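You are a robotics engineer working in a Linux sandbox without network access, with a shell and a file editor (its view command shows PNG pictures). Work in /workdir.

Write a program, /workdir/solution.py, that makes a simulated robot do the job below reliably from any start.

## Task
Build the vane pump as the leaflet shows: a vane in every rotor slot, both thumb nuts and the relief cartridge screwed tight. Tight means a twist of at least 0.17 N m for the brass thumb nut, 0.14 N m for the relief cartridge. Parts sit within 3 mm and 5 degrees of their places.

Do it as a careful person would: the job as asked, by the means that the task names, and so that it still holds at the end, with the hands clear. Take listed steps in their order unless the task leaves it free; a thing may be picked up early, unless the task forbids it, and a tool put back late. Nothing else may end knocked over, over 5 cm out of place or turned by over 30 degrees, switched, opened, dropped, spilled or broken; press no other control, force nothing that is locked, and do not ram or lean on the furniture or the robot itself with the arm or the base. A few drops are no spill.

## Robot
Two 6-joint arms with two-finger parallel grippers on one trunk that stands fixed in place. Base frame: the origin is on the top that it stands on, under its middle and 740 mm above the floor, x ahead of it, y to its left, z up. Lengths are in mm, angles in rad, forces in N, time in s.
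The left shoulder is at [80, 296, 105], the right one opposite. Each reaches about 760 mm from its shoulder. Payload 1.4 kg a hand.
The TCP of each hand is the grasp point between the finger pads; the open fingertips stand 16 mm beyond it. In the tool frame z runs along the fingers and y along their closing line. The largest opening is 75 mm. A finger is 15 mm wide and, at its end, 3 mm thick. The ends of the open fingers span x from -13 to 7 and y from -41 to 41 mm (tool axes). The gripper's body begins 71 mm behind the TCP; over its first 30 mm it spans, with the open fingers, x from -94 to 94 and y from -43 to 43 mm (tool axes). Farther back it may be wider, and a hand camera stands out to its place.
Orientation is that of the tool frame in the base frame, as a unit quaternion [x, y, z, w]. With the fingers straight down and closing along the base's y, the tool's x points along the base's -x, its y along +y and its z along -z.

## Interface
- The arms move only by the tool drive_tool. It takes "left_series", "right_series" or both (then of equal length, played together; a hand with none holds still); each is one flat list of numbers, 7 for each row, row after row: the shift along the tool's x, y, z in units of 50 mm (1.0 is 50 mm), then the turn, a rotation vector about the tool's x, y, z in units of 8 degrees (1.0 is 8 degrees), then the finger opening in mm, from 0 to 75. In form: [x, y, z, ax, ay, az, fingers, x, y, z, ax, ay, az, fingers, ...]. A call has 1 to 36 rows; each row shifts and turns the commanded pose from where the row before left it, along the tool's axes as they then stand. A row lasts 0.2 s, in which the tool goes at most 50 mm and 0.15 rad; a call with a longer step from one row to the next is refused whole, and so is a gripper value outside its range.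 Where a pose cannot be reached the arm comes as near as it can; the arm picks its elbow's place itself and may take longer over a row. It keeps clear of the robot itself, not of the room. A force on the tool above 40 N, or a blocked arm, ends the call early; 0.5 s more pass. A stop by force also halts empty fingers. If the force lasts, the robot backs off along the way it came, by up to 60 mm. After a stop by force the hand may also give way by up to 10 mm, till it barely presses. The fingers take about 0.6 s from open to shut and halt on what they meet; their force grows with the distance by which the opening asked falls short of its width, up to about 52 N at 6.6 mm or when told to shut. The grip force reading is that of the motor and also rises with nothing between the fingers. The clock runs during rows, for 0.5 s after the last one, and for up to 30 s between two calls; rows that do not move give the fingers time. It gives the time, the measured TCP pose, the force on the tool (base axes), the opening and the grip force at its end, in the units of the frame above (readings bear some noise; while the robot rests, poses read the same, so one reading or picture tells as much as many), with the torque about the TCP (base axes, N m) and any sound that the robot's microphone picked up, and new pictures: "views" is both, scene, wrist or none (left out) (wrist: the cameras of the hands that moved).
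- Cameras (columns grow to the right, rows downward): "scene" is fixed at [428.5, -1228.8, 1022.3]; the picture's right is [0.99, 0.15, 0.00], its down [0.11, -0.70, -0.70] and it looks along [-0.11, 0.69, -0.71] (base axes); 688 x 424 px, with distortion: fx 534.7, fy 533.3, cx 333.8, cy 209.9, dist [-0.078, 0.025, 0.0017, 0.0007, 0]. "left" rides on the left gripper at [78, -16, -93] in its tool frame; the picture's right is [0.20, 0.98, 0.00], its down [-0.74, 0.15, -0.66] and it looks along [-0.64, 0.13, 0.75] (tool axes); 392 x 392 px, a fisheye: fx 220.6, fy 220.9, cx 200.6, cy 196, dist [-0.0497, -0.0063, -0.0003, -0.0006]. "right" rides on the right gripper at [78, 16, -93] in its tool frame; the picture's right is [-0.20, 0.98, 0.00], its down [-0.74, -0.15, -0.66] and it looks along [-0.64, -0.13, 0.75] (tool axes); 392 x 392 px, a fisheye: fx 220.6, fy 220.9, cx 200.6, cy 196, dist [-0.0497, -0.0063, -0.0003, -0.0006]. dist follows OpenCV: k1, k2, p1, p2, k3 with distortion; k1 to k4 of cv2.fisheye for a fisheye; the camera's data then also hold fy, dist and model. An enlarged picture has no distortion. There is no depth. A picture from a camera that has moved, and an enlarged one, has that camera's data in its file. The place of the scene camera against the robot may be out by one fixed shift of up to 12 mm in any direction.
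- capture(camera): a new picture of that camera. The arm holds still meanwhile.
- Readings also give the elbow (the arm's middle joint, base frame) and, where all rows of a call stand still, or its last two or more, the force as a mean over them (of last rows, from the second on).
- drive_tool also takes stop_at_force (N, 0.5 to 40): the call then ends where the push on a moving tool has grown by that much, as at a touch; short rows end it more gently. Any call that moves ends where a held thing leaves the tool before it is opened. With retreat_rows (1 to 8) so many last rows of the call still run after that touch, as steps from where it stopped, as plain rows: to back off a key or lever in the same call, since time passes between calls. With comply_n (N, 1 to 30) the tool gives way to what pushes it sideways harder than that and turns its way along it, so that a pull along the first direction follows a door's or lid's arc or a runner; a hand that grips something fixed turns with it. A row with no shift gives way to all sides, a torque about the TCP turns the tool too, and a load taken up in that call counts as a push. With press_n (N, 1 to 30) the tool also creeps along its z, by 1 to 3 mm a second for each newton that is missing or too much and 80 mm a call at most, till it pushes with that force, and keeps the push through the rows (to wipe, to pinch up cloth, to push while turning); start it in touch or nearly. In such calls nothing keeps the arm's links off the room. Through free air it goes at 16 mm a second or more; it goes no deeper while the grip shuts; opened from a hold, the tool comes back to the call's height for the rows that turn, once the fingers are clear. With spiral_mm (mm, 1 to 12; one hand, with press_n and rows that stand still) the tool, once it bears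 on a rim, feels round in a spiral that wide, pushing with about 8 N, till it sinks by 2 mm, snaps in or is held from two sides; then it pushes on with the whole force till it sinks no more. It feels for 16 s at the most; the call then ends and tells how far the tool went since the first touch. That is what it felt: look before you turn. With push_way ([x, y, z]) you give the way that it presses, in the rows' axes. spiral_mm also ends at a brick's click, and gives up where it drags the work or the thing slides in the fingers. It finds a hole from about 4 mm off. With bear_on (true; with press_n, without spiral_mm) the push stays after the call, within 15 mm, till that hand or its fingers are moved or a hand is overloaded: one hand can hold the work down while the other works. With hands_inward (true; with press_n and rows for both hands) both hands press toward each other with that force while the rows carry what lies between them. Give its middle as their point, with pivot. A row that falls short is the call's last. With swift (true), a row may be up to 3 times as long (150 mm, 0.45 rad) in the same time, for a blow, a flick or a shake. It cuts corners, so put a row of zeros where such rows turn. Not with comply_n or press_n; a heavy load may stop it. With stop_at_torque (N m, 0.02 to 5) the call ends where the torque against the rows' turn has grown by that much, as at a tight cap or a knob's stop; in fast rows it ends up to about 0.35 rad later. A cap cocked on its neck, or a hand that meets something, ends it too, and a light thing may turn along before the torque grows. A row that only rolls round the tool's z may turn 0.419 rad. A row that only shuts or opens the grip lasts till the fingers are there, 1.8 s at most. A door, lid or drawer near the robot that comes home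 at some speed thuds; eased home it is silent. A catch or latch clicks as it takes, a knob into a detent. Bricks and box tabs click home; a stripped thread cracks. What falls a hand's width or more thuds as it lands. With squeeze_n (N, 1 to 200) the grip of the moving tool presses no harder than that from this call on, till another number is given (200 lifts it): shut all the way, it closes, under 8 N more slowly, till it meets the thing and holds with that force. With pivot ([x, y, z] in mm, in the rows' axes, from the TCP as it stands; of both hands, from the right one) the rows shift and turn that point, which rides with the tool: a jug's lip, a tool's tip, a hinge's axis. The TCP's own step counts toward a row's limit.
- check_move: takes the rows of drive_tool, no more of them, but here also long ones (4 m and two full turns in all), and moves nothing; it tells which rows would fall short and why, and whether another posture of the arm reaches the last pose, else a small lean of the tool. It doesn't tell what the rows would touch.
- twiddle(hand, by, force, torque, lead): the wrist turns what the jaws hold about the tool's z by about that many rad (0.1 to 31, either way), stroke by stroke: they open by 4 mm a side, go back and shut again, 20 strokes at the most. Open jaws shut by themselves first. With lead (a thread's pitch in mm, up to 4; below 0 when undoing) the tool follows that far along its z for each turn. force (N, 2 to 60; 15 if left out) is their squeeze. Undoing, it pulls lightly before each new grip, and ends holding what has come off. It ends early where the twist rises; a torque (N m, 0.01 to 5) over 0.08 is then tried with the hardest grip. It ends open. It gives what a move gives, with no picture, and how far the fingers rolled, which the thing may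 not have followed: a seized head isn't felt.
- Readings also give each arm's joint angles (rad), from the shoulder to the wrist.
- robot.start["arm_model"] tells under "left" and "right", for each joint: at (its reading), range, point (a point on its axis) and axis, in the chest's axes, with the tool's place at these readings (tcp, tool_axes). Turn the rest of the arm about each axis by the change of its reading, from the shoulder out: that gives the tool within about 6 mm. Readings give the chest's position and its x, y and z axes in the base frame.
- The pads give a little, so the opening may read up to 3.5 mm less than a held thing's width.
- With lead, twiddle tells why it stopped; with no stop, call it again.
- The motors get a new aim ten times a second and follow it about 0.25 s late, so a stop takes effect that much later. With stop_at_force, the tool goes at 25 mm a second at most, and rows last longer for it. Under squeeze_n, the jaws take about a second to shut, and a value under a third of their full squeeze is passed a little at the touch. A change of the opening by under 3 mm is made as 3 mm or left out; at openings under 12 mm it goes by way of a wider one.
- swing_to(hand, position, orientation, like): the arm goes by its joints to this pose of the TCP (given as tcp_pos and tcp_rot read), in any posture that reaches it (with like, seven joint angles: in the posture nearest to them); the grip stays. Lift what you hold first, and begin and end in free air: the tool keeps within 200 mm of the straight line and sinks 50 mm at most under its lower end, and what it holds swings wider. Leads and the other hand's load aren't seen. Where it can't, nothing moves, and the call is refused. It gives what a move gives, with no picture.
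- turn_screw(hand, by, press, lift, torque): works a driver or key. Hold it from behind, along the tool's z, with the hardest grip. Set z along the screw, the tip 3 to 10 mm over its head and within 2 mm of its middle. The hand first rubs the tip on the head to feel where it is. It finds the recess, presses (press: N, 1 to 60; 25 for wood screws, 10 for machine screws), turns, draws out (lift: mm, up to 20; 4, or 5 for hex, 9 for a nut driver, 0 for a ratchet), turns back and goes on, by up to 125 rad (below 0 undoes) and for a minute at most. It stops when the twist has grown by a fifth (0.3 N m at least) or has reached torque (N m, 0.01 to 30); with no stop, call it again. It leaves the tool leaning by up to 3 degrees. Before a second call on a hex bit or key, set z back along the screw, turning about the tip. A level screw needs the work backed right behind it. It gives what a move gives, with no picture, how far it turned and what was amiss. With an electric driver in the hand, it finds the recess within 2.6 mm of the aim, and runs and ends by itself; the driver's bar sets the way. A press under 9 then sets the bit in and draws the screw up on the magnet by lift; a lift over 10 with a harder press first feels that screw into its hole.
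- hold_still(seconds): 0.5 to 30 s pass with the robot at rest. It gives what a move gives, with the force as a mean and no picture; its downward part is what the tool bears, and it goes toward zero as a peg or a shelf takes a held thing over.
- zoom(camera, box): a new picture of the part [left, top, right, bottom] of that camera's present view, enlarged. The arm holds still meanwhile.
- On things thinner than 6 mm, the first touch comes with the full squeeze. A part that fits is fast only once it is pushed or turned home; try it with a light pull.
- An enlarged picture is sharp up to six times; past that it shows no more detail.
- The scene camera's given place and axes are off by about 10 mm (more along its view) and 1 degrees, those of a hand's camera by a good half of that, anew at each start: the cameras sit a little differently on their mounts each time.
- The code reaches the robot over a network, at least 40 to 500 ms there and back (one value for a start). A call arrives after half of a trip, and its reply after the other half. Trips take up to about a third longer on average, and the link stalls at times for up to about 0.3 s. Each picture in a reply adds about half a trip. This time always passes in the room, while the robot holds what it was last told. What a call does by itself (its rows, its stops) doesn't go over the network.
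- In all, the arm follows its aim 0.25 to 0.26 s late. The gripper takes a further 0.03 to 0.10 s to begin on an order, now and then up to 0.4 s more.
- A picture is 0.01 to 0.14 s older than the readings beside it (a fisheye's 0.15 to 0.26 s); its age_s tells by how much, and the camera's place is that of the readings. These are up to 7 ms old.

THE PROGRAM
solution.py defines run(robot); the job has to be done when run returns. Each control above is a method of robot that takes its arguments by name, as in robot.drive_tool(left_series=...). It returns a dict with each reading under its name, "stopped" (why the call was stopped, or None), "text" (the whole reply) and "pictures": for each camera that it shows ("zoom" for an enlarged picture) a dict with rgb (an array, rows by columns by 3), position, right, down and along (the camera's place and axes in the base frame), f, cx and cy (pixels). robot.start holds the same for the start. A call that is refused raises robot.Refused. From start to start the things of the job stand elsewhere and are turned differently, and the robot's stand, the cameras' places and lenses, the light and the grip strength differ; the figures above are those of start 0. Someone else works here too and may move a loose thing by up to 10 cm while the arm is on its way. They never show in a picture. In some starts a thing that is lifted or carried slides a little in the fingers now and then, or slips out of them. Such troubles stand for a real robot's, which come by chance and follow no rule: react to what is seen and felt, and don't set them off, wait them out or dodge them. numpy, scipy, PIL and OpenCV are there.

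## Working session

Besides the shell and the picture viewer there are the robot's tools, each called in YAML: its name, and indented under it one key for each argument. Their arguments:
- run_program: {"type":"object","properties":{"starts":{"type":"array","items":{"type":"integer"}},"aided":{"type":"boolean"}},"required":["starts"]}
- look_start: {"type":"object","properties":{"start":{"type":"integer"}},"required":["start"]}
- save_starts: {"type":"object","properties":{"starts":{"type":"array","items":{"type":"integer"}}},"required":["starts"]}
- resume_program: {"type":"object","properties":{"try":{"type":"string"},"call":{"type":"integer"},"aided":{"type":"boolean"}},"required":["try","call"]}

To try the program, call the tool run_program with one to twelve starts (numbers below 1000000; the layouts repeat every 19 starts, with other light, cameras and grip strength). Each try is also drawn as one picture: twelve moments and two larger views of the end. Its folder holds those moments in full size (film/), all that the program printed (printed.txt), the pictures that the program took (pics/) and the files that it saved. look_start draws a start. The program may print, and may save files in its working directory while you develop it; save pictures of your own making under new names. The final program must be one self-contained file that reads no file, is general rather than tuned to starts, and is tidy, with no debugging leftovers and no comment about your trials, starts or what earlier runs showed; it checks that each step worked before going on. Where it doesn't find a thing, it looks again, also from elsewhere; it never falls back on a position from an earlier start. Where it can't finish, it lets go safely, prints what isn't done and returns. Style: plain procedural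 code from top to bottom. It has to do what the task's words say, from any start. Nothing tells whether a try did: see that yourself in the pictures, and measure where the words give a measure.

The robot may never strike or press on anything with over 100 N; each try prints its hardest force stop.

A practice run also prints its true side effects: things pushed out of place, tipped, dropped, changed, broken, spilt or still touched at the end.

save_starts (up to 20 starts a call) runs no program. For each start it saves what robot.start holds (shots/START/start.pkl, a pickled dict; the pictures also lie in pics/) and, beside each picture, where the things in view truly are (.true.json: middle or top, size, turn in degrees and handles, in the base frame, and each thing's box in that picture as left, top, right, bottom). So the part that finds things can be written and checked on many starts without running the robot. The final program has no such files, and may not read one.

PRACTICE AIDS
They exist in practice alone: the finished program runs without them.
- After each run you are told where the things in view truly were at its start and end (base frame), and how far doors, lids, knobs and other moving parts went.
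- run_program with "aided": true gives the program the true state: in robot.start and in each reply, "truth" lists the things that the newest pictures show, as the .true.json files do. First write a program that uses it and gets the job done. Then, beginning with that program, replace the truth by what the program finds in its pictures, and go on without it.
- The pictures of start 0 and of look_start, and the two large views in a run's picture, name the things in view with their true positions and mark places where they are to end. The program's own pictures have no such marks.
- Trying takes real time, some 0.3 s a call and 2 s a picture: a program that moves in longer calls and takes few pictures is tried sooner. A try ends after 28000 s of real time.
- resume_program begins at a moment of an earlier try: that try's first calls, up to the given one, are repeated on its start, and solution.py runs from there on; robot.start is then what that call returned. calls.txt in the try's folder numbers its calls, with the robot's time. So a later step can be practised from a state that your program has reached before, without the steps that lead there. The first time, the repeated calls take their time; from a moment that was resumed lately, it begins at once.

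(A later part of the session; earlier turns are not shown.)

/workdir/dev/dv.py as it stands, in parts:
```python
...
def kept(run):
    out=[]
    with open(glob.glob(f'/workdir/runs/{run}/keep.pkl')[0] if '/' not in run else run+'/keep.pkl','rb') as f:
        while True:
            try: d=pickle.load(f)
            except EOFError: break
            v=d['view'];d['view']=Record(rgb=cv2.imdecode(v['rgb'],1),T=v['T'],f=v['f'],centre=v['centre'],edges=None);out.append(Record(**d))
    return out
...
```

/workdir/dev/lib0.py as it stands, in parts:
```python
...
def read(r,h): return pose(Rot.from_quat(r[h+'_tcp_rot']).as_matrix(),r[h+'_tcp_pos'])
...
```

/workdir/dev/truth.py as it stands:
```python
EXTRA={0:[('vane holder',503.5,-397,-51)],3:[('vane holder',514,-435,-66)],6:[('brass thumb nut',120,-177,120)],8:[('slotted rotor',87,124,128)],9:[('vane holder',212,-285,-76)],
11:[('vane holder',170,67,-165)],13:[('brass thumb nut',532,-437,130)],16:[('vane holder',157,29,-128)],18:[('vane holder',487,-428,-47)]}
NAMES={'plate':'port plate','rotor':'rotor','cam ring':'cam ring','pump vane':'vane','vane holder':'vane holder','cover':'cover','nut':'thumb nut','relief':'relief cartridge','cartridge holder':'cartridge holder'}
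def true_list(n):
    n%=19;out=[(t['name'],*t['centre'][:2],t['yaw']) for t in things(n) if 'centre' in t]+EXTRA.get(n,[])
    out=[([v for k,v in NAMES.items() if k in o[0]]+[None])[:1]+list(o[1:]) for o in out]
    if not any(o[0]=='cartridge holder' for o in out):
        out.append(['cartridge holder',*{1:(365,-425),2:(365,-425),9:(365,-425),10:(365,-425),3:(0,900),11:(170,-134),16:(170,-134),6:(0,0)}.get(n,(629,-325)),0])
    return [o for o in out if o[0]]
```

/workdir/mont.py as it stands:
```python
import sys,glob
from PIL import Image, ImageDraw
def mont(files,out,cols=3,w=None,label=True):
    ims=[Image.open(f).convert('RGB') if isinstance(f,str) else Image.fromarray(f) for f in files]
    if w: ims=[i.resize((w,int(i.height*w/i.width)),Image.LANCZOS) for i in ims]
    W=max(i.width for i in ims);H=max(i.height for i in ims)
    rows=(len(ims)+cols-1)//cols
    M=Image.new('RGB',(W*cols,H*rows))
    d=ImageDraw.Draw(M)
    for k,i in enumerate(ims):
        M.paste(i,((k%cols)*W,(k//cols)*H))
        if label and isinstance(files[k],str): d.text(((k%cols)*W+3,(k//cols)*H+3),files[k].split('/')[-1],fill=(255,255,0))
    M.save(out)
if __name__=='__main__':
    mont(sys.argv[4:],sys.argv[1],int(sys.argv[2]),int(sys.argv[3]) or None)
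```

View /workdir/runs/031_start44/film.png

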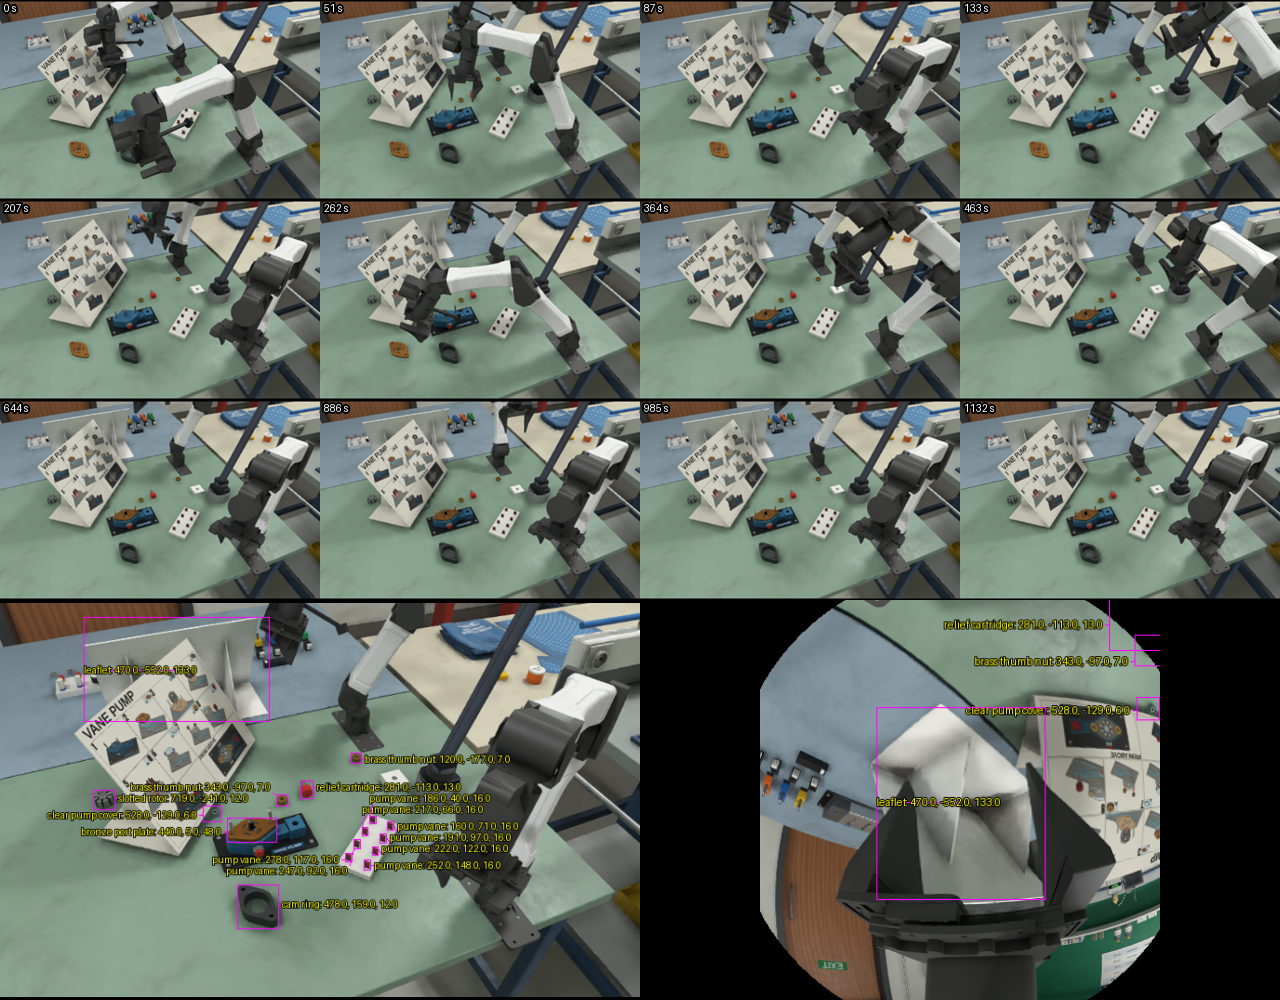

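```bash
cd /workdir; cp -r src dev/src_038; cat dev/ed.py; cat dev/dv.py; cat dev/probe_feas.py | head -30; grep -n "CHECKPOINT s1[456]" runs/038_start13[56]/log.txt runs/038_start14[23]/log.txt runs/033_start110/log.txt runs/033_start95/log.txt runs/038_start149/log.txt;  grep -n "CHECKPOINT s1[23]" runs/038_start136/log.txt runs/038_start14[02]/log.txt; awk '/STEP 15/,0' runs/033_start110/log.txt | head -20 | cut -c1-170
```

```text
def sub(f,a,b,n=1):
    p='/workdir/src/'+f+'.py';s=open(p).read()
    assert s.count(a)>=1,('not found',f,a[:60])
    assert n!=1 or s.count(a)==1,('ambiguous',f,a[:60])
    open(p,'w').write(s.replace(a,b))
def swap(f,name,new):
    """replaces the function name by the text new"""
    import re
    p='/workdir/src/'+f+'.py';s=open(p).read()
    m=re.search(r'^def %s\(.*?(?=^\S|\Z)'%name,s,re.S|re.M) 
    a=m.start();m2=re.compile(r'\n\n\n(?=\S)|\n*\Z').search(s,a)
    open(p,'w').write(s[:a]+new.strip('\n')+s[m2.start():] if new else s[:a]+s[m2.end():])
# development helpers: loads the source modules into one namespace
import sys,glob,pickle,time
sys.path.insert(0,'/workdir')
for _f in sorted(glob.glob('/workdir/src/*.py')): exec(compile(open(_f).read(),_f,'exec'),globals())
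from mont import mont
from scipy.spatial.transform import Rotation as Rot
import types;_m=types.ModuleType('recmod');_m.Record=Record;Record.__module__='recmod';sys.modules['recmod']=_m
np.set_printoptions(precision=2,suppress=True,linewidth=200)
def cam0(c):
    T=np.eye(4);T[:3,:3]=Rot.from_matrix(np.c_[c['right'],c['down'],c['along']]).as_matrix();T[:3,3]=c['position'];return T
def rd(r,h):
    T=np.eye(4);T[:3,:3]=Rot.from_quat(r[h+'_tcp_rot']).as_matrix();T[:3,3]=r[h+'_tcp_pos'];return T
def V(s): return make_view(s['pic'],cam0(s['pic']))
def draw(view,items,screens=(),up=2,crop=None):
    im=cv2.resize(view.rgb,None,fx=up,fy=up,interpolation=cv2.INTER_CUBIC)
    for k,(shape,T) in enumerate(items):
        rows=seen_edges(view.T[:3,3],shape,T,screens)
        for u in project(view,moved(T,rows[:,:3])):
            u=(u+0.5)*up-0.5
            if 0<=u[0]<im.shape[1]-1 and 0<=u[1]<im.shape[0]-1:
                im[int(u[1]):int(u[1])+2,int(u[0]):int(u[0])+2]=[(255,0,255),(255,255,0),(0,255,255)][k%3]
    return im
def rect(view,T,half,z,grain):
    v=Record(rgb=view.rgb,T=inv(T)@view.T,f=view.f,centre=view.centre)
    return top_view(v,np.zeros(2),half,z,grain)[0]
def load(n): return pickle.load(open(f'/workdir/runs/{n}/data.pkl','rb'))
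def truthT(t):
    return pose([t['centre'][0],t['centre'][1],t['foot_top_z'][0]],(0,0,t['yaw']*DEG))

def fitdims(build,P,free,obs,spread=(5,5,8,.1,.1,.1),widths=(3,2,1.5,1.2,1,.8,.7,.7,.6,.6),sig=1.0,verbose=True):
    """obs: list of Record(views,T,screens,[arg],[spread],[anchor]); build(P,arg)->shape"""
    P=dict(P);P0=dict(P);n=len(free)
    for w in widths:
        cache={}
        def shapes(arg):
            if arg not in cache:
                s=build(P,arg);ds=[]
                for k in free:
                    Q=dict(P);Q[k]+=1e-3;e=build(Q,arg).edges
                    ds.append((cKDTree(np.c_[e[:,:3],abs(unit(e[:,3:6]))]),e))
                cache[arg]=(s,ds)
            return cache[arg]
        data=[]
        for o in obs:
            terms=[]
            for v in o.views:
                s,ds=shapes(getattr(v,'arg',getattr(o,'arg',None)))
                rows=seen_edges(v.T[:3,3],s,o.T,o.screens)
                rows=rows[in_picture(v,project(v,moved(o.T,rows[:,:3])))]
                if not len(rows): continue
                p=pair_edges(v,rows,o.T,3*w+1)
                K=[]
                for tree,e in ds:
                    dist,j=tree.query(np.c_[rows[:,:3],abs(unit(rows[:,3:6]))])
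                    K.append(((e[j,:3]-rows[:,:3])*p.J[:,:3]).sum(1)/1e-3*(dist<0.05))
                p.K=np.array(K).reshape(n,len(rows)).T;terms.append(p)
            data.append(terms)
        dP=np.zeros(n);steps=[np.zeros(6) for o in obs]
        for _ in range(8):
            A=np.eye(n)/sig**2;b=-np.array([P[k]-P0[k] for k in free])/sig**2;keep=[]
            for o,terms,x in zip(obs,data,steps):
                pr=np.diag(1/np.array(getattr(o,'spread',spread),float)**2)
                H=pr.copy();B=np.zeros((6,n));g=np.zeros(6);fo=0;L=1e-6
                if hasattr(o,'anchor'): g=g-pr@twist(inv(o.anchor)@o.T)
                for p in terms:
                    J,K=p.J,p.K;mv=J@x+K@dP;wt=pair_weights(p,mv,w)/w**2/5
                    fo+=pair_weights(p,mv,.6).sum();L+=p.length.sum()
                    W=np.bincount(p.row,wt,len(J));y=np.bincount(p.row,wt*p.offset,len(J))
                    H+=(J.T*W)@J;B+=(J.T*W)@K;g+=J.T@y;A+=(K.T*W)@K;b+=K.T@y
                o.score=fo/L;Hi=inv(H)
                A-=B.T@Hi@B;b-=B.T@Hi@g;keep.append((Hi,B,g))
            dP=np.linalg.solve(A,b);steps=[Hi@(g-B@dP) for Hi,B,g in keep]
        for k,x in zip(free,dP): P[k]+=x
        for o,x in zip(obs,steps): o.T=o.T@pose(x[:3],x[3:])
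    if verbose: print('score %.3f'%np.mean([o.score for o in obs]),' '.join('%s=%.2f(%.2f)'%(k,P[k],s) for k,s in zip(free,np.sqrt(np.diag(inv(A))))))
    return P
def cloud(obs,z,box,grain,fold=False):
    """edge points of all views, back-projected on the level z of the shape; box=(x0,x1,y0,y1)"""
    W=int((box[1]-box[0])/grain);H=int((box[3]-box[2])/grain);acc=np.zeros((H,W),np.float32)
    for o in obs:
        for v in o.views:
            e=picture_edges(v);C=inv(o.T)@v.T
            d=np.c_[(e.uv-v.centre)/v.f,np.ones(len(e.uv))]@C[:3,:3].T
            p=C[:2,3]+d[:,:2]*(z-C[2,3])/d[:,2:]
            if fold: p=abs(p)
            i=((p[:,0]-box[0])/grain).astype(int);j=((box[3]-p[:,1])/grain).astype(int)
            k=(i>=0)&(i<W)&(j>=0)&(j<H);np.add.at(acc,(j[k],i[k]),e.clear[k])
    acc=cv2.GaussianBlur(acc,(0,0),1.0);g=255-(np.clip(acc/np.percentile(acc,99.7),0,1)**.7*255).astype(np.uint8)
    im=np.dstack([g]*3).copy()
    for x in range(int(np.ceil(box[0])),int(box[1])+1):
        i=min(int((x-box[0])/grain),W-1)
        if x%5==0: im[::3,i]=(255,0,0);cv2.putText(im,str(x),(i+2,12),0,.4,(0,0,255))
        else: im[::12,i]=(0,160,255)
    for y in range(int(np.ceil(box[2])),int(box[3])+1):
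        j=min(int((box[3]-y)/grain),H-1)
        if y%5==0: im[j,::3]=(255,0,0);cv2.putText(im,str(y),(2,j-2),0,.4,(0,0,255))
        else: im[j,::12]=(0,160,255)
    return im
import json
def startview(n,cam='scene',scale=1.0):
    st=pickle.load(open(f'/workdir/shots/{n}/start.pkl','rb'));c=st['pictures'][cam]
    K=np.array([[c['f'],0,c['cx']],[0,c['fy'],c['cy']],[0,0,1]]);H,W=c['rgb'].shape[:2]
    f=c['f']*scale*(1 if cam=='scene' else .7);N=np.array([[f,0,W*scale/2],[0,f,H*scale/2],[0,0,1]]);sz=(int(W*scale),int(H*scale))
    m=(cv2.initUndistortRectifyMap if cam=='scene' else cv2.fisheye.initUndistortRectifyMap)(K,np.array(c['dist'],float),np.eye(3),N,sz,cv2.CV_32FC1)
    return make_view(dict(rgb=cv2.remap(c['rgb'],*m,cv2.INTER_CUBIC),f=f,cx=N[0,2],cy=N[1,2]),cam0(c))
def things(n):
    out={}
    for f in glob.glob(f'/workdir/shots/{n}/pics/*.true.json'):
        for t in json.load(open(f))['things']: out[(t['name'],tuple(t.get('centre',t.get('top',[]))))]=t
    return list(out.values())
def kept(run):
    out=[]
    with open(glob.glob(f'/workdir/runs/{run}/keep.pkl')[0] if '/' not in run else run+'/keep.pkl','rb') as f:
        while True:
            try: d=pickle.load(f)
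            except EOFError: break
            v=d['view'];d['view']=Record(rgb=cv2.imdecode(v['rgb'],1),T=v['T'],f=v['f'],centre=v['centre'],edges=None);out.append(Record(**d))
    return out
KINDS={k.name:k for k in (PUMP,LEAFLET,HOLDER,PLATE,ROTOR,RING,VANE,COVER,NUT,CARTRIDGE)}
def dt(A,B): return twist(inv(A)@B)*[1,1,1,57.3,57.3,57.3]
def scatter(groups,xr,yr,size=500):
    im=np.full((size,size,3),255,np.uint8)
    for t in np.linspace(0,1,11):
        i=int(t*(size-1));im[::4,i]=180;im[i,::4]=180
        cv2.putText(im,'%.2f'%(xr[0]+t*(xr[1]-xr[0])),(i,size-4),0,.35,(0,0,0));cv2.putText(im,'%.2f'%(yr[1]-t*(yr[1]-yr[0])),(0,i+10),0,.35,(0,0,0))
    for x,y,c in groups:
        for a,b in zip(x,y): cv2.circle(im,(int(np.clip((a-xr[0])/(xr[1]-xr[0]),0,1)*(size-1)),int(np.clip((yr[1]-b)/(yr[1]-yr[0]),0,1)*(size-1))),2,c,-1)
    return im
exec(open('/workdir/dev/run.py').read())
exec(open('/workdir/dev/truth.py').read())
_t21=open('/workdir/dev/t21.py').read()
exec(_t21.split("exec(open('/workdir/dev/truth.py').read())")[1].split("if __name__")[0])
things=start_things
def body(robot):
    prepare(robot);ready_arms_=0
    for a in world.arms:
        travel(a, raised(a, true_joints(a), 25));travel(a,tucked(a.read[0]));park(a)
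    real=[(a.read,a.aim) for a in world.arms]
    cm=robot.r.check_move;N=[0,0]
    _p=permitted
    def perm(arm,T,o):
        r=_p(arm,T,o);N[r]+=1;return r
    globals()['permitted']=perm
    for n in (0,1,2,3,4,5,7,8,9,10,11,12,13,15,16,17,18):
        setup(n);world.robot=robot;N[:]=0,0
        for a,(r,m) in zip(world.arms,real): a.read,a.aim=r,m
        out=[];pump=world.pump
        for k,h in ((PLATE,BODY_TOP),(ROTOR,PLATE_TOP),(RING,PLATE_TOP)):
            go(loose(k)[0],pump,[shift(0,0,h)@rot_z(a) for a in np.arange(0,6,k.period)],out)
        if n in (11,16):
            rotor=things_of(ROTOR)[0]
            while loose(VANE):
                vanes=loose(VANE);slots=[[S,S@rot_z(PI)] for S in IN_SLOT if not any(v.holder is rotor and norm((v.seat-S)[:2,3])<5 for v in fitted(VANE))]
                onward=[onward_grasps(vanes[0],rotor,s) for s in slots]
                best=[[next(takes(world.main,v,v.T,g),None) for g in onward] for v in vanes]
                prices=np.array([[t.price if t else 99 for t in row] for row in best])
                i,j=min(zip(*linear_sum_assignment(prices)),key=lambda p:prices[p])
                go(vanes[i],rotor,slots[j],out)
runs/038_start135/log.txt:294: 978.9 CHECKPOINT s14 call 574
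runs/038_start135/log.txt:337:1340.7 CHECKPOINT s15 call 731
runs/038_start135/log.txt:422:1927.9 CHECKPOINT s16 call 1087
runs/038_start136/log.txt:423:1261.1 CHECKPOINT s14 call 903
runs/038_start142/log.txt:486:1096.3 CHECKPOINT s14 call 1195
runs/038_start142/log.txt:531:1425.1 CHECKPOINT s15 call 1365
runs/038_start142/log.txt:577:1739.3 CHECKPOINT s16 call 1526
runs/038_start143/log.txt:292: 735.6 CHECKPOINT s14 call 609
runs/038_start143/log.txt:343:1073.1 CHECKPOINT s15 call 785
runs/038_start143/log.txt:388:1386.0 CHECKPOINT s16 call 952
runs/033_start110/log.txt:315: 806.5 CHECKPOINT s14 call 703
runs/033_start110/log.txt:357:1114.9 CHECKPOINT s15 call 858
runs/033_start110/log.txt:531:1768.2 CHECKPOINT s16 call 1267
runs/033_start95/log.txt:306: 748.0 CHECKPOINT s14 call 584
runs/033_start95/log.txt:348:1054.2 CHECKPOINT s15 call 738
runs/033_start95/log.txt:406:1432.6 CHECKPOINT s16 call 1030
runs/038_start149/log.txt:372:1031.6 CHECKPOINT s14 call 783
runs/038_start149/log.txt:417:1393.7 CHECKPOINT s15 call 973
runs/038_start149/log.txt:478:1831.7 CHECKPOINT s16 call 1284
runs/038_start136/log.txt:247: 550.7 CHECKPOINT s12 call 435
runs/038_start136/log.txt:270: 596.5 CHECKPOINT s13 call 478
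runs/038_start140/log.txt:251: 539.2 CHECKPOINT s12 call 446
runs/038_start140/log.txt:268: 570.0 CHECKPOINT s13 call 471
runs/038_start142/log.txt:258: 611.2 CHECKPOINT s12 call 642
runs/038_start142/log.txt:450: 937.6 CHECKPOINT s13 call 1017
1114.9 STEP 15 fit_nut [40.0]
1121.1 #217 thumb nut r f907 score 0.33 len 1142 [ 8.05  1.48  2.93 -0.26 -0.41 -0.5 ]
1125.9 relay thumb nut right tilt 35.00000000000003 25 [-0.19  0.93  0.92  0.69  0.09  0.14] [128.69   2.19   0.  ]
1140.0 #218 thumb nut r f1462 score 0.48 len 2405 [ 0.98 -1.    1.56  0.06 -0.07 -0.19]
1143.3 #219 thumb nut r f1462 score 0.46 len 2974 [0.17 0.33 0.14 0.01 0.   0.22]
1149.9 picked thumb nut miss 1.0 [ 0.19  1.17  0.36 -0.    0.01  0.  ] width 23.4 57.0
1152.6 #220 held thumb nut r f1462 score 0.53 len 2519 [-0.27  0.09 -0.26  0.13  0.14  4.38]
1161.4 #221 held thumb nut r f1462 score 0.49 len 2530 [ 0.01  0.01 -0.   -0.    0.02 -0.02]
1165.3 dip 6.089358379467715 2.18385432692207 [-1.4, -3.9, 4.5]
1166.7 dip 2.18385432692207 1.90023378819701 [-1.5, -6.7, 6.5]
1168.1 dip 1.90023378819701 1.865325368624621 [-0.3, -6.2, 6.8]
1168.1 set down [ 6.61 -0.22  1.87  0.01  0.01  0.01]
1171.8 plan thumb nut tilt 0.0 [1.42 0.36 1.78 1.01 0.   0.16] [ 0.4   0.29  1.52  1.33  0.   -0.68]
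1177.2 #222 thumb nut r f1423 score 0.54 len 2481 [-2.59  0.44  1.57 -0.12 -1.   10.19]
1180.3 #223 thumb nut r f1462 score 0.55 len 2975 [ 1.83 -0.05 -1.28  0.08 -0.08  0.02]
1185.0 picked thumb nut miss 0.8 [-0.15 -0.1  -0.03 -0.01  0.    0.  ] width 23.4 56.9
1188.0 #224 held thumb nut r f1462 score 0.60 len 2541 [-0.66  0.02  0.47 -0.09  0.23  4.81]
1193.7 TROUBLE the right arm was stopped: stopped in row 12 (right hand): the held thing left the tool; the commanded pose is now the measured one
1193.7     send:158 < send:34 < follow:207 < travel:221 < carry_over:172 < start_nut:131 < fit_nut:147 < attempt:49
1203.9 #225 wide r f206 score 0.00 len 0 [0. 0. 0. 0. 0. 0.]
```

```bash
cd /workdir; python - <<'E'
exec(open('/workdir/dev/dv.py').read())
for run,nm in (('029_start60','relief cart'),('033_start110','thumb')):
    K=kept(run);last=None
    for k in K[-260:]:
        tr=k.truth;tr=tr.get('things') if isinstance(tr,dict) else tr
        s=[(t['centre'],t['tilt']) for t in tr or [] if nm in t['name']]
        if s and s!=last and k.clock>(2350 if '60' in run else 1185): print(run,k.n,k.clock,k.tag,s)
        last=s or last
E
```

```text
029_start60 236 2481.6 held relief cartridge [([616.0, -325.0, 61.0], 90)]
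029_start60 237 2498.4 wide [([160.0, -143.0, 164.0], 116)]
029_start60 239 2505.1 wide [([230.0, -349.0, 197.0], 106)]
029_start60 240 2509.0 wide [([217.0, -207.0, 195.0], 107)]
029_start60 241 2513.1 wide [([105.0, -129.0, 191.0], 107)]
029_start60 242 2521.7 wide [([144.0, -465.0, 194.0], 107)]
029_start60 244 2528.1 wide [([276.0, -361.0, 310.0], 84)]
029_start60 245 2532.1 wide [([249.0, -191.0, 311.0], 83)]
029_start60 246 2536.1 wide [([117.0, -81.0, 307.0], 85)]
029_start60 247 2544.5 wide [([159.0, -495.0, 310.0], 83)]
029_start60 248 2556.0 pump [([216.0, -382.0, 196.0], 106)]
029_start60 249 2563.1 pump [([216.0, -382.0, 195.0], 106)]
029_start60 250 2573.8 pump [([216.0, -381.0, 195.0], 106)]
029_start60 252 2586.1 pump [([215.0, -381.0, 194.0], 106)]
029_start60 253 2599.7 pump [([215.0, -380.0, 194.0], 106)]
029_start60 255 2612.7 wide [([215.0, -380.0, 194.0], 107)]
029_start60 265 2654.4 wide [([215.0, -379.0, 194.0], 107)]
029_start60 266 2669.1 wide [([114.0, -335.0, 12.0], 73)]
033_start110 224 1188.0 held thumb nut [([293.0, -88.0, 95.0], 0), ([120.0, -1.0, 61.0], 1)]
033_start110 225 1203.9 wide [([293.0, -88.0, 95.0], 0), ([73.0, 181.0, 13.0], 90)]
```

```bash
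cd /workdir; wc -l src/*.py; cat src/a_geo.py src/b_shapes.py
```

```text
   221 src/a_geo.py
   179 src/b_shapes.py
   181 src/c_vision.py
   181 src/d_arm.py
   295 src/e_plan.py
   319 src/f_look.py
   179 src/g_find.py
   270 src/h_hand.py
   239 src/i_job.py
   155 src/j_screw.py
    86 src/k_run.py
  2305 total
import os

os.environ.setdefault('OPENBLAS_NUM_THREADS', '1')

from itertools import islice, product
from math import cos, sin

import cv2
import numpy as np
from numpy.linalg import inv, norm
from scipy.optimize import linear_sum_assignment
from scipy.spatial import ConvexHull, cKDTree
from scipy.spatial.transform import Rotation

cv2.setNumThreads(1)
PI = np.pi
DEG = PI / 180
UP = np.array([0., 0., 1.])


class Record:
    """A few named values."""

    def __init__(self, **values):
        vars(self).update(values)


class Trouble(Exception):
    """A step did not work."""


# ---------------------------------------------------------------- poses

def pose(p=(0, 0, 0), turn=(0, 0, 0)):
    """A 4 x 4 pose from a place and a rotation vector."""
    T = np.eye(4)
    T[:3, :3] = cv2.Rodrigues(np.array(turn, float))[0]
    T[:3, 3] = p
    return T


def shift(x=0., y=0., z=0.):
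    return np.array([[1, 0, 0, x], [0, 1, 0, y], [0, 0, 1, z], [0, 0, 0, 1.]])


def rot_x(a):
    return np.array([[1, 0, 0, 0], [0, cos(a), -sin(a), 0], [0, sin(a), cos(a), 0], [0, 0, 0, 1.]])


def rot_y(a):
    return np.array([[cos(a), 0, sin(a), 0], [0, 1, 0, 0], [-sin(a), 0, cos(a), 0], [0, 0, 0, 1.]])


def rot_z(a):
    return np.array([[cos(a), -sin(a), 0, 0], [sin(a), cos(a), 0, 0], [0, 0, 1, 0], [0, 0, 0, 1.]])


def twist(T):
    """The six numbers (place, rotation vector) that pose() makes T from."""
    R = T[:3, :3]
    w = np.array([R[2, 1] - R[1, 2], R[0, 2] - R[2, 0], R[1, 0] - R[0, 1]]) / 2
    s, c = norm(w), (np.trace(R) - 1) / 2
    if c < 0 and s < 1e-3:
        return np.r_[T[:3, 3], cv2.Rodrigues(R)[0].ravel()]
    return np.r_[T[:3, 3], w * (np.arctan2(s, c) / s if s > 1e-12 else 1)]


def moved(T, points):
    return np.asarray(points, float) @ T[:3, :3].T + T[:3, 3]


def yaw_of(T):
    return np.arctan2(T[1, 0] - T[0, 1], T[0, 0] + T[1, 1])


def tilt_of(T):
    return np.arccos(np.clip(T[2, 2], -1, 1))


def wrap(a, period=2 * PI):
    return (a + period / 2) % period - period / 2


def unit(v):
    return v / (norm(v, axis=-1, keepdims=True) + 1e-12)


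def blend(A, B, s):
    """The pose at the share s of the straight way from A to B."""
    d = twist(inv(A) @ B) * s
    return A @ pose(d[:3], d[3:])


# ---------------------------------------------------------------- shapes
# A shape is a list of convex solids and a table of short pieces of its edges. A row of the table
# holds the piece's middle, the way to its end, the normals of the two faces that meet there, a flag
# for a crease (other edges show only where they are the outline), and how deep in a hole it lies.

def edge_rows(a, b, n1, n2, crease, step, sunk=0.):
    n = max(1, int(round(norm(b - a) / step)))
    points = a + (b - a) * ((np.arange(n) + 0.5) / n)[:, None]
    return np.c_[points, np.tile(np.r_[(b - a) / (2 * n), n1, n2, crease, sunk], (n, 1))]


def solid(*levels, step=2.):
    """The convex solid round some (outline, height) levels."""
    points = np.vstack([np.c_[outline, np.full(len(outline), z)] for outline, z in levels])
    hull = ConvexHull(points)
    planes, rows = hull.equations, []
    for i, k in product(range(len(planes)), range(3)):
        j = hull.neighbors[i, k]
        flat = planes[i, :3] @ planes[j, :3]
        if j > i and flat < 0.9999:
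            a, b = points[np.delete(hull.simplices[i], k)]
            rows.append(edge_rows(a, b, planes[i, :3], planes[j, :3], flat < 0.8, step))
    planes = planes[np.unique(planes.round(3) + 0., axis=0, return_index=True)[1]]
    return Record(solids=[(planes, points[hull.vertices])], edges=np.vstack(rows))


def mark(outline, z, normal=UP, step=2.):
    """A closed line on a face: a hole's rim or a print."""
    points = np.c_[outline, np.full(len(outline), z)]
    rows = [edge_rows(a, b, normal, normal, 1, step) for a, b in zip(points, np.roll(points, 1, 0))]
    return Record(solids=[], edges=np.vstack(rows))


def hole(rim, foot, z, depth, step=2.):
    """A hole in the level z whose bevel runs from the outline rim down to the outline foot."""
    points, rows = np.c_[foot, np.full(len(foot), z - depth)], []
    for a, b in zip(points, np.roll(points, -1, 0)):
        normal = unit(unit(np.cross(UP, b - a)) + 0.8 * UP)
        rows.append(edge_rows(a, b, normal, normal, 1, step, depth))
    return joined(mark(rim, z, step=step), Record(solids=[], edges=np.vstack(rows)))


def unmarked(shape):
    """The shape as something that only hides what lies behind it."""
    return Record(solids=shape.solids, edges=shape.edges[:0])


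def placed(T, shape):
    R, e = T[:3, :3], shape.edges
    edges = np.c_[moved(T, e[:, :3]), e[:, 3:6] @ R.T, e[:, 6:9] @ R.T, e[:, 9:12] @ R.T, e[:, 12:]]
    back = inv(T)
    return Record(solids=[(planes @ back, moved(T, corners)) for planes, corners in shape.solids], edges=edges)


def joined(*shapes):
    return Record(solids=[s for shape in shapes for s in shape.solids],
                  edges=np.vstack([np.zeros((0, 14))] + [shape.edges for shape in shapes]))


def corners_of(shape):
    return np.vstack([corners for _, corners in shape.solids])


def circle(r, n=24, x=0., y=0., phase=0.):
    a = phase + np.arange(n) * 2 * PI / n
    return np.c_[x + r * np.cos(a), y + r * np.sin(a)]


def rectangle(length, width, x=0., y=0.):
    return np.array([[1, 1], [-1, 1], [-1, -1], [1, -1]]) * [length / 2, width / 2] + [x, y]


def bevelled(outline, z0, z1, bevel, step=2.):
    """A prism with bevelled top and bottom edges; outline(inset) gives its outline."""
    return solid((outline(bevel), z0), (outline(0), z0 + bevel), (outline(0), z1 - bevel), (outline(bevel), z1),
                 step=step)


def capped(outline, z0, z1, bevel, step=2.):
    """A prism with a bevelled top edge."""
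    return solid((outline(0), z0), (outline(0), z1 - bevel), (outline(bevel), z1), step=step)


def prism(outline, z0, z1, step=2.):
    return solid((outline, z0), (outline, z1), step=step)


def knurled(tips, valleys, teeth, z0, z1, bevel, step=2.):
    """A toothed wheel with bevelled ends; its solid is the core inside the teeth."""
    star = circle(1, 2 * teeth)
    radii = np.tile([tips, valleys], teeth)[:, None]
    rings = np.array([np.c_[star * (radii - inset), np.full(len(star), z)]
                      for inset, z in ((bevel, z0), (0, z0 + bevel), (0, z1 - bevel), (bevel, z1))])
    ahead = np.roll(rings, -1, 1)
    sides = unit(np.cross(ahead[:-1] - rings[:-1], rings[1:] - rings[:-1]))
    faces = [np.tile(-UP, (len(star), 1)), *sides, np.tile(UP, (len(star), 1))]
    rows = [edge_rows(rings[k, i], ahead[k, i], faces[k][i], faces[k + 1][i], 1, step)
            for k, i in product(range(4), range(len(star)))]
    rows += [edge_rows(rings[1, i], rings[2, i], sides[1, i - 1], sides[1, i], 1, step) for i in range(0, len(star), 2)]
    core = bevelled(lambda i: circle(valleys - 0.03 - i, teeth, phase=PI / teeth), z0, z1, bevel)
    return Record(solids=core.solids, edges=np.vstack(rows))


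def band(radius, z):
    """A line round a shaft."""
    points = np.c_[circle(radius + 0.05), np.full(24, z)]
    rows = [edge_rows(a, b, *[unit((a + b) * [1, 1, 0])] * 2, 1, 9) for a, b in zip(points, np.roll(points, 1, 0))]
    return Record(solids=[], edges=np.vstack(rows))


def hidden(eye, points, solids, slack=0.3):
    """Which points are hidden from the eye by one of the solids."""
    span = norm(eye - points, axis=1)
    way = (eye - points) / span[:, None]
    out = np.zeros(len(points), bool)
    for planes, corners in solids:
        middle = corners.mean(0)
        radius = norm(corners - middle, axis=1).max()
        along = ((middle - points) * way).sum(1)
        near = np.flatnonzero(~out & (along > -radius)
                              & (((middle - points) ** 2).sum(1) - along ** 2 < radius ** 2))
        if len(near):
            rate = way[near] @ planes[:, :3].T
            t = -(points[near] @ planes[:, :3].T + planes[:, 3] + 0.02) / np.where(abs(rate) < 1e-9, 1e-9, rate)
            enter = np.where(rate < -1e-9, t, 0).max(1).clip(0)
            leave = np.minimum(np.where(rate >= -1e-9, t, np.inf).min(1), span[near])
            out[near] = leave - enter > slack
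    return out


# ---------------------------------------------------------------- the things of the job
# The pump's frame lies on the table under the shaft, with x toward the relief port. A loose part's
# frame is in the middle of its underside as it is fitted, with x along its long side.

STUD_X, PORT_X = 40., 92.1
BODY_TOP, PORT_FOOT, PORT_TOP, SHAFT_TOP, STUD_TOP = 44., 18.8, 33.5, 74.2, 95.6
PLATE_TOP = BODY_TOP + 8
RING_TOP = PLATE_TOP + 24
COVER_TOP = RING_TOP + 12
POCKETS = list(product((-60, -20, 20, 60), (-20, 20)))
IN_SLOT = [rot_z(k * PI / 4) @ shift(15.5) for k in range(8)]
IN_POCKET = [shift(x, y, 4) @ rot_z(PI / 2) for x, y in POCKETS]


def lozenge(grow):
    """The outline that body, plate, ring and cover share, grown by so much."""
    a = np.array([13.5, 41, 66]) * DEG
    r = np.array([10.6, 10.7, 10.9]) + grow
    quarter = np.r_[np.c_[STUD_X + r * np.cos(a), r * np.sin(a)], circle(30 + grow, 32, phase=PI / 32)[5:8]]
    return np.vstack([quarter * signs for signs in product((1, -1), repeat=2)])


def stud_holes(z):
    return joined(*[hole(circle(4.47, 16, x), circle(3.48, 16, x), z, 1) for x in (-STUD_X, STUD_X)])


def pump_shape():
    base = 8.05
    bits = [bevelled(lambda i: rectangle(200.2 - 2 * i, 100.2 - 2 * i, 25), 0, 8, 1.7, 3),
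            capped(lambda i: lozenge(4.2 - i), base, BODY_TOP, 1.5),
            capped(lambda i: circle(6.85 - i), BODY_TOP + 0.05, 51.5, 0.6),
            capped(lambda i: rectangle(9.05 - 2 * i, 9.05 - 2 * i), BODY_TOP, SHAFT_TOP, 1.24),
            capped(lambda i: rectangle(36.2 - 2 * i, 28 - 2 * i, 58), base, 29.8, 3),
            prism(rectangle(34, 36, PORT_X), base, PORT_TOP),
            hole(circle(7.68, 24, PORT_X), circle(6.55, 24, PORT_X), PORT_TOP, 1.15),
            mark(rectangle(70.1, 14.05, 62.15, -38.1), base)]
    for side in (-1, 1):
        bits.append(capped(lambda i: circle(3 - i, 16, side * STUD_X), BODY_TOP + 0.05, STUD_TOP, 1))
        bits += [prism(circle(4.5, 6, 25 + end * 88.3, side * 39.2), base, 10.1) for end in (-1, 1)]
        plug = joined(prism(circle(12.1, 6, phase=PI / 6), 28, 42.25), capped(lambda i: circle(8.95 - i), 42.3, 49.15, 0.9))
        bits.append(placed(pose((0, 0, 24.85), (-side * PI / 2, 0, 0)), plug))
    return joined(*bits)


def plate_shape():
    bits = [bevelled(lambda i: lozenge(-i), 0, 8, 0.45), stud_holes(8),
            hole(circle(8.8, 16, phase=PI / 16), circle(7.8, 16, phase=PI / 16), 8, 1)]
    for k in range(4):
        a = (45 + 90 * k + np.linspace(-24, 24, 5)) * DEG
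        arc = np.c_[np.cos(a), np.sin(a)]
        bits.append(mark(np.r_[15.47 * arc, 19.5 * arc[::-1]], 8))
    return joined(*bits)


def ring_shape():
    bore = circle(1, 36)
    return joined(capped(lambda i: lozenge(-i), 0, 24, 0.5), stud_holes(24),
                  hole(bore * [26.5, 23.1], bore * [25.5, 22.1], 24, 1))


def cover_shape():
    sleeves = [mark(circle(r / np.cos(PI / 12), 12, x, phase=PI / 12), 12.05)
               for r in (5, 6) for x in (-STUD_X, STUD_X)]
    return joined(prism(lozenge(0), 0, 12), *sleeves)


def rotor_shape():
    def land(inset):
        half, r = 2.29 + inset, 21 - inset
        a = np.linspace(-1, 1, 4) * (PI / 8 - np.arcsin(half / r))
        return np.r_[[[half / sin(PI / 8), 0]], r * np.c_[np.cos(a), np.sin(a)]]

    hub = capped(lambda i: circle((9 - i) / cos(PI / 8), 8, phase=PI / 8), 0, 24, 0.82, 1.5)
    shape = joined(hub, *[placed(rot_z((k + 0.5) * PI / 4), capped(land, 0, 24, 0.82, 1.5)) for k in range(8)])
    shape.edges = shape.edges[shape.edges[:, 2] > 0.5]
    return shape


def vane_shape():
    return bevelled(lambda i: np.r_[rectangle(11 - 2 * i, 3), rectangle(10, 4 - 2 * i)], 0, 24, 0.5, 1.5)


def holder_shape():
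    pockets = [hole(rectangle(6.4, 13.6, x, y), rectangle(4.8, 12, x, y), 12, 0.8, 1.5) for x, y in POCKETS]
    return joined(prism(rectangle(160, 70), 0, 12, 4), *pockets)


def block_shape():
    return joined(prism(rectangle(50, 50), 0, 18, 3), mark(circle(7.5), 18))


def nut_shape():
    return joined(knurled(12.5, 11.84, 24, 2.94, 13, 0.34), unmarked(prism(circle(6), 0, 2.9)),
                  hole(circle(3.79, 16), circle(3.35, 16), 13.05, 0.44))


def cartridge_shape():
    return joined(bevelled(lambda i: circle(6 - i), 0, 19, 1.23), band(5.95, 5.52), band(5.95, 6.53),
                  unmarked(prism(circle(10), 16, 24)), knurled(13, 12.27, 20, 23.94, 41.94, 0.5))


def leaflet_shape():
    """The frame is in the middle of the sheet's lower edge, with x to the reader's right."""
    prints = [mark(rectangle(137, 68, 100.5, 46), 0.05, step=10), mark(rectangle(400, 88, 0, 227), 0.05, step=14)]
    sheet = joined(prism(rectangle(420, 302, 0, 151), -2, 0, 10), *prints)
    return joined(placed(rot_x(60.8 * DEG), sheet), prism(rectangle(420, 200, 0, 101), 0, 2, 10))


# Cuts through a finger: z, x of the front, y of the pad, y of the outer face, x of the back.
FINGER = np.array([(16, 5.3, 0, 2.2, -5.7), (14.44, 5.1, 0, 3.12, -7.5), (1.85, 5.05, 0.05, 5.37, -18.8),
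                   (-11.47, 5.3, 0.84, 7.6, -30.9), (-40, 5.5, 2.25, 19.36, -53.8), (-64, 5.5, 3, 25, -75)])


def fingers_shape(opening):
    """Both fingers in the tool frame; only their outlines count as edges."""
    bits = []
    for side, k in product((-1, 1), range(len(FINGER) - 1)):
        bit = solid(*[((np.array([[front, pad], [front, outer], [back, pad + 1], [back, pad]]) + [0, opening / 2])
                       * [1, side], z) for z, front, pad, outer, back in FINGER[k:k + 2]], step=1.5)
        e = bit.edges
        e[:, 12] = 0
        bit.edges = e[((abs(e[:, 5]) > 1e-3) | (e[:, 2] > 15)) & (e[:, 2] > -40)]
        bits.append(bit)
    return joined(*bits)


def kind_of(name, shape, period=2 * PI, **more):
    """A kind of thing. It looks the same after a turn by period; blocks are the corners of its bulk."""
    usual = dict(name=name, shape=shape, period=period, blocks=[corners_of(shape)], rest=0., spins=[np.eye(4)],
                 radius=norm(corners_of(shape)[:, :2], axis=1).max(), upright=None, turned=np.eye(4), makeshift=(),
                 tolerance=(0.6, 1.8, 0.02, 0.014), drop=0., proud=3., tight=0.)
    return Record(**{**usual, **more})


def lying(kind, turned, **more):
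    """The same kind of thing on its side; turned takes it there."""
    shape = placed(turned, kind.shape)
    same = {name: vars(kind)[name] for name in ('weight', 'tolerance', 'entry', 'drop')}
    return kind_of(kind.name, shape, upright=kind, turned=turned, rest=-corners_of(shape)[:, 2].min(), **same, **more)


PUMP = kind_of('pump body', pump_shape())
PUMP.blocks = [corners for _, corners in PUMP.shape.solids if corners[:, 2].max() > 11 or np.ptp(corners[:, 0]) > 50]
LEAFLET = kind_of('leaflet', leaflet_shape())
HOLDER = kind_of('vane holder', holder_shape(), PI)
HOLDER.blocks = [corners_of(joined(HOLDER.shape, prism(rectangle(124, 51), 12, 28)))]
BLOCK = kind_of('cartridge holder', block_shape(), PI / 2)

# A part weighs weight (N). It is gripped with the fingertips at the height tip of its frame, closing
# along its y turned by one of turns, where it is width wide; makeshift are further grips (place along
# x, turn, width) that only serve to bring it nearer. spins are turns that shift its teeth. It begins to
# go on at the height entry over its seat, lined up within tolerance (sideways, in height, in tilt and
# in turn). It is let go at the height drop, and then stands no more than proud over its seat. If it has
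# a thread, it is tight at the twist tight (N m).
FLANKS = np.array([0, 11.25, -11.25, 22.5, -22.5, 180, 191.25, 168.75, 202.5, 157.5]) * DEG
OFF_MIDDLE = [(x, turn, 60) for x in (-14, 14) for turn in np.array([0, 28, -28, 180, 208, 152]) * DEG]
LOBES = [(x, turn, 80 - 1.2 * abs(x)) for x in (-40, -28, 28, 40) for turn in FLANKS]
ASKEW = ([(0, turn * DEG, 31) for turn in (22, -22, 202, 158)]
         + [(-12, turn * DEG, 44) for turn in (75, 90, 105, -75, -90, -105)])
PLATE = kind_of('port plate', plate_shape(), PI, weight=2.4, tip=2., turns=FLANKS, width=60, makeshift=OFF_MIDDLE,
                entry=STUD_TOP - BODY_TOP)
ROTOR = kind_of('rotor', rotor_shape(), PI / 4, weight=1.8, tip=8., turns=(np.arange(8) + 0.5) * PI / 4, width=42,
                entry=SHAFT_TOP - PLATE_TOP)
RING = kind_of('cam ring', ring_shape(), PI, weight=3.7, tip=7., turns=FLANKS, width=60, makeshift=OFF_MIDDLE,
               entry=STUD_TOP - PLATE_TOP)
VANE = kind_of('vane', vane_shape(), PI, weight=0., tip=15., turns=(0, PI), width=4, entry=24., drop=14., proud=5.,
               makeshift=[(0, -PI / 2, 11), (0, PI / 2, 11)], tolerance=(0.55, 1.8, 0.02, 0.03))
COVER = kind_of('cover', cover_shape(), PI, weight=0.6, tip=3., turns=FLANKS, width=60, makeshift=OFF_MIDDLE + LOBES,
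                entry=STUD_TOP - RING_TOP)
NUT = kind_of('thumb nut', nut_shape(), PI / 12, weight=0.4, tip=3.5, turns=np.arange(12) * PI / 6, width=25,
              spins=[rot_z(a * DEG) for a in (0, 5, -5)], entry=STUD_TOP - COVER_TOP, drop=7., proud=10.,
              tight=0.17, tolerance=(0.6, 1.8, 0.02, 0.1))
CARTRIDGE = kind_of('relief cartridge', cartridge_shape(), PI / 10, weight=0.8, tip=28., turns=np.arange(10) * PI / 5,
                    width=26, spins=[rot_z(a * DEG) for a in (0, 6, -6)], entry=PORT_TOP - PORT_FOOT, drop=6.,
                    proud=8.5, tight=0.14, tolerance=(0.7, 1.8, 0.02, 0.1))
LYING_CARTRIDGE = lying(CARTRIDGE, rot_y(PI / 2) @ shift(0, 0, -33), tip=-7., turns=(0, PI), width=26,
                        spins=[rot_x(a * DEG) for a in (0, 6, -6)], makeshift=ASKEW)
```

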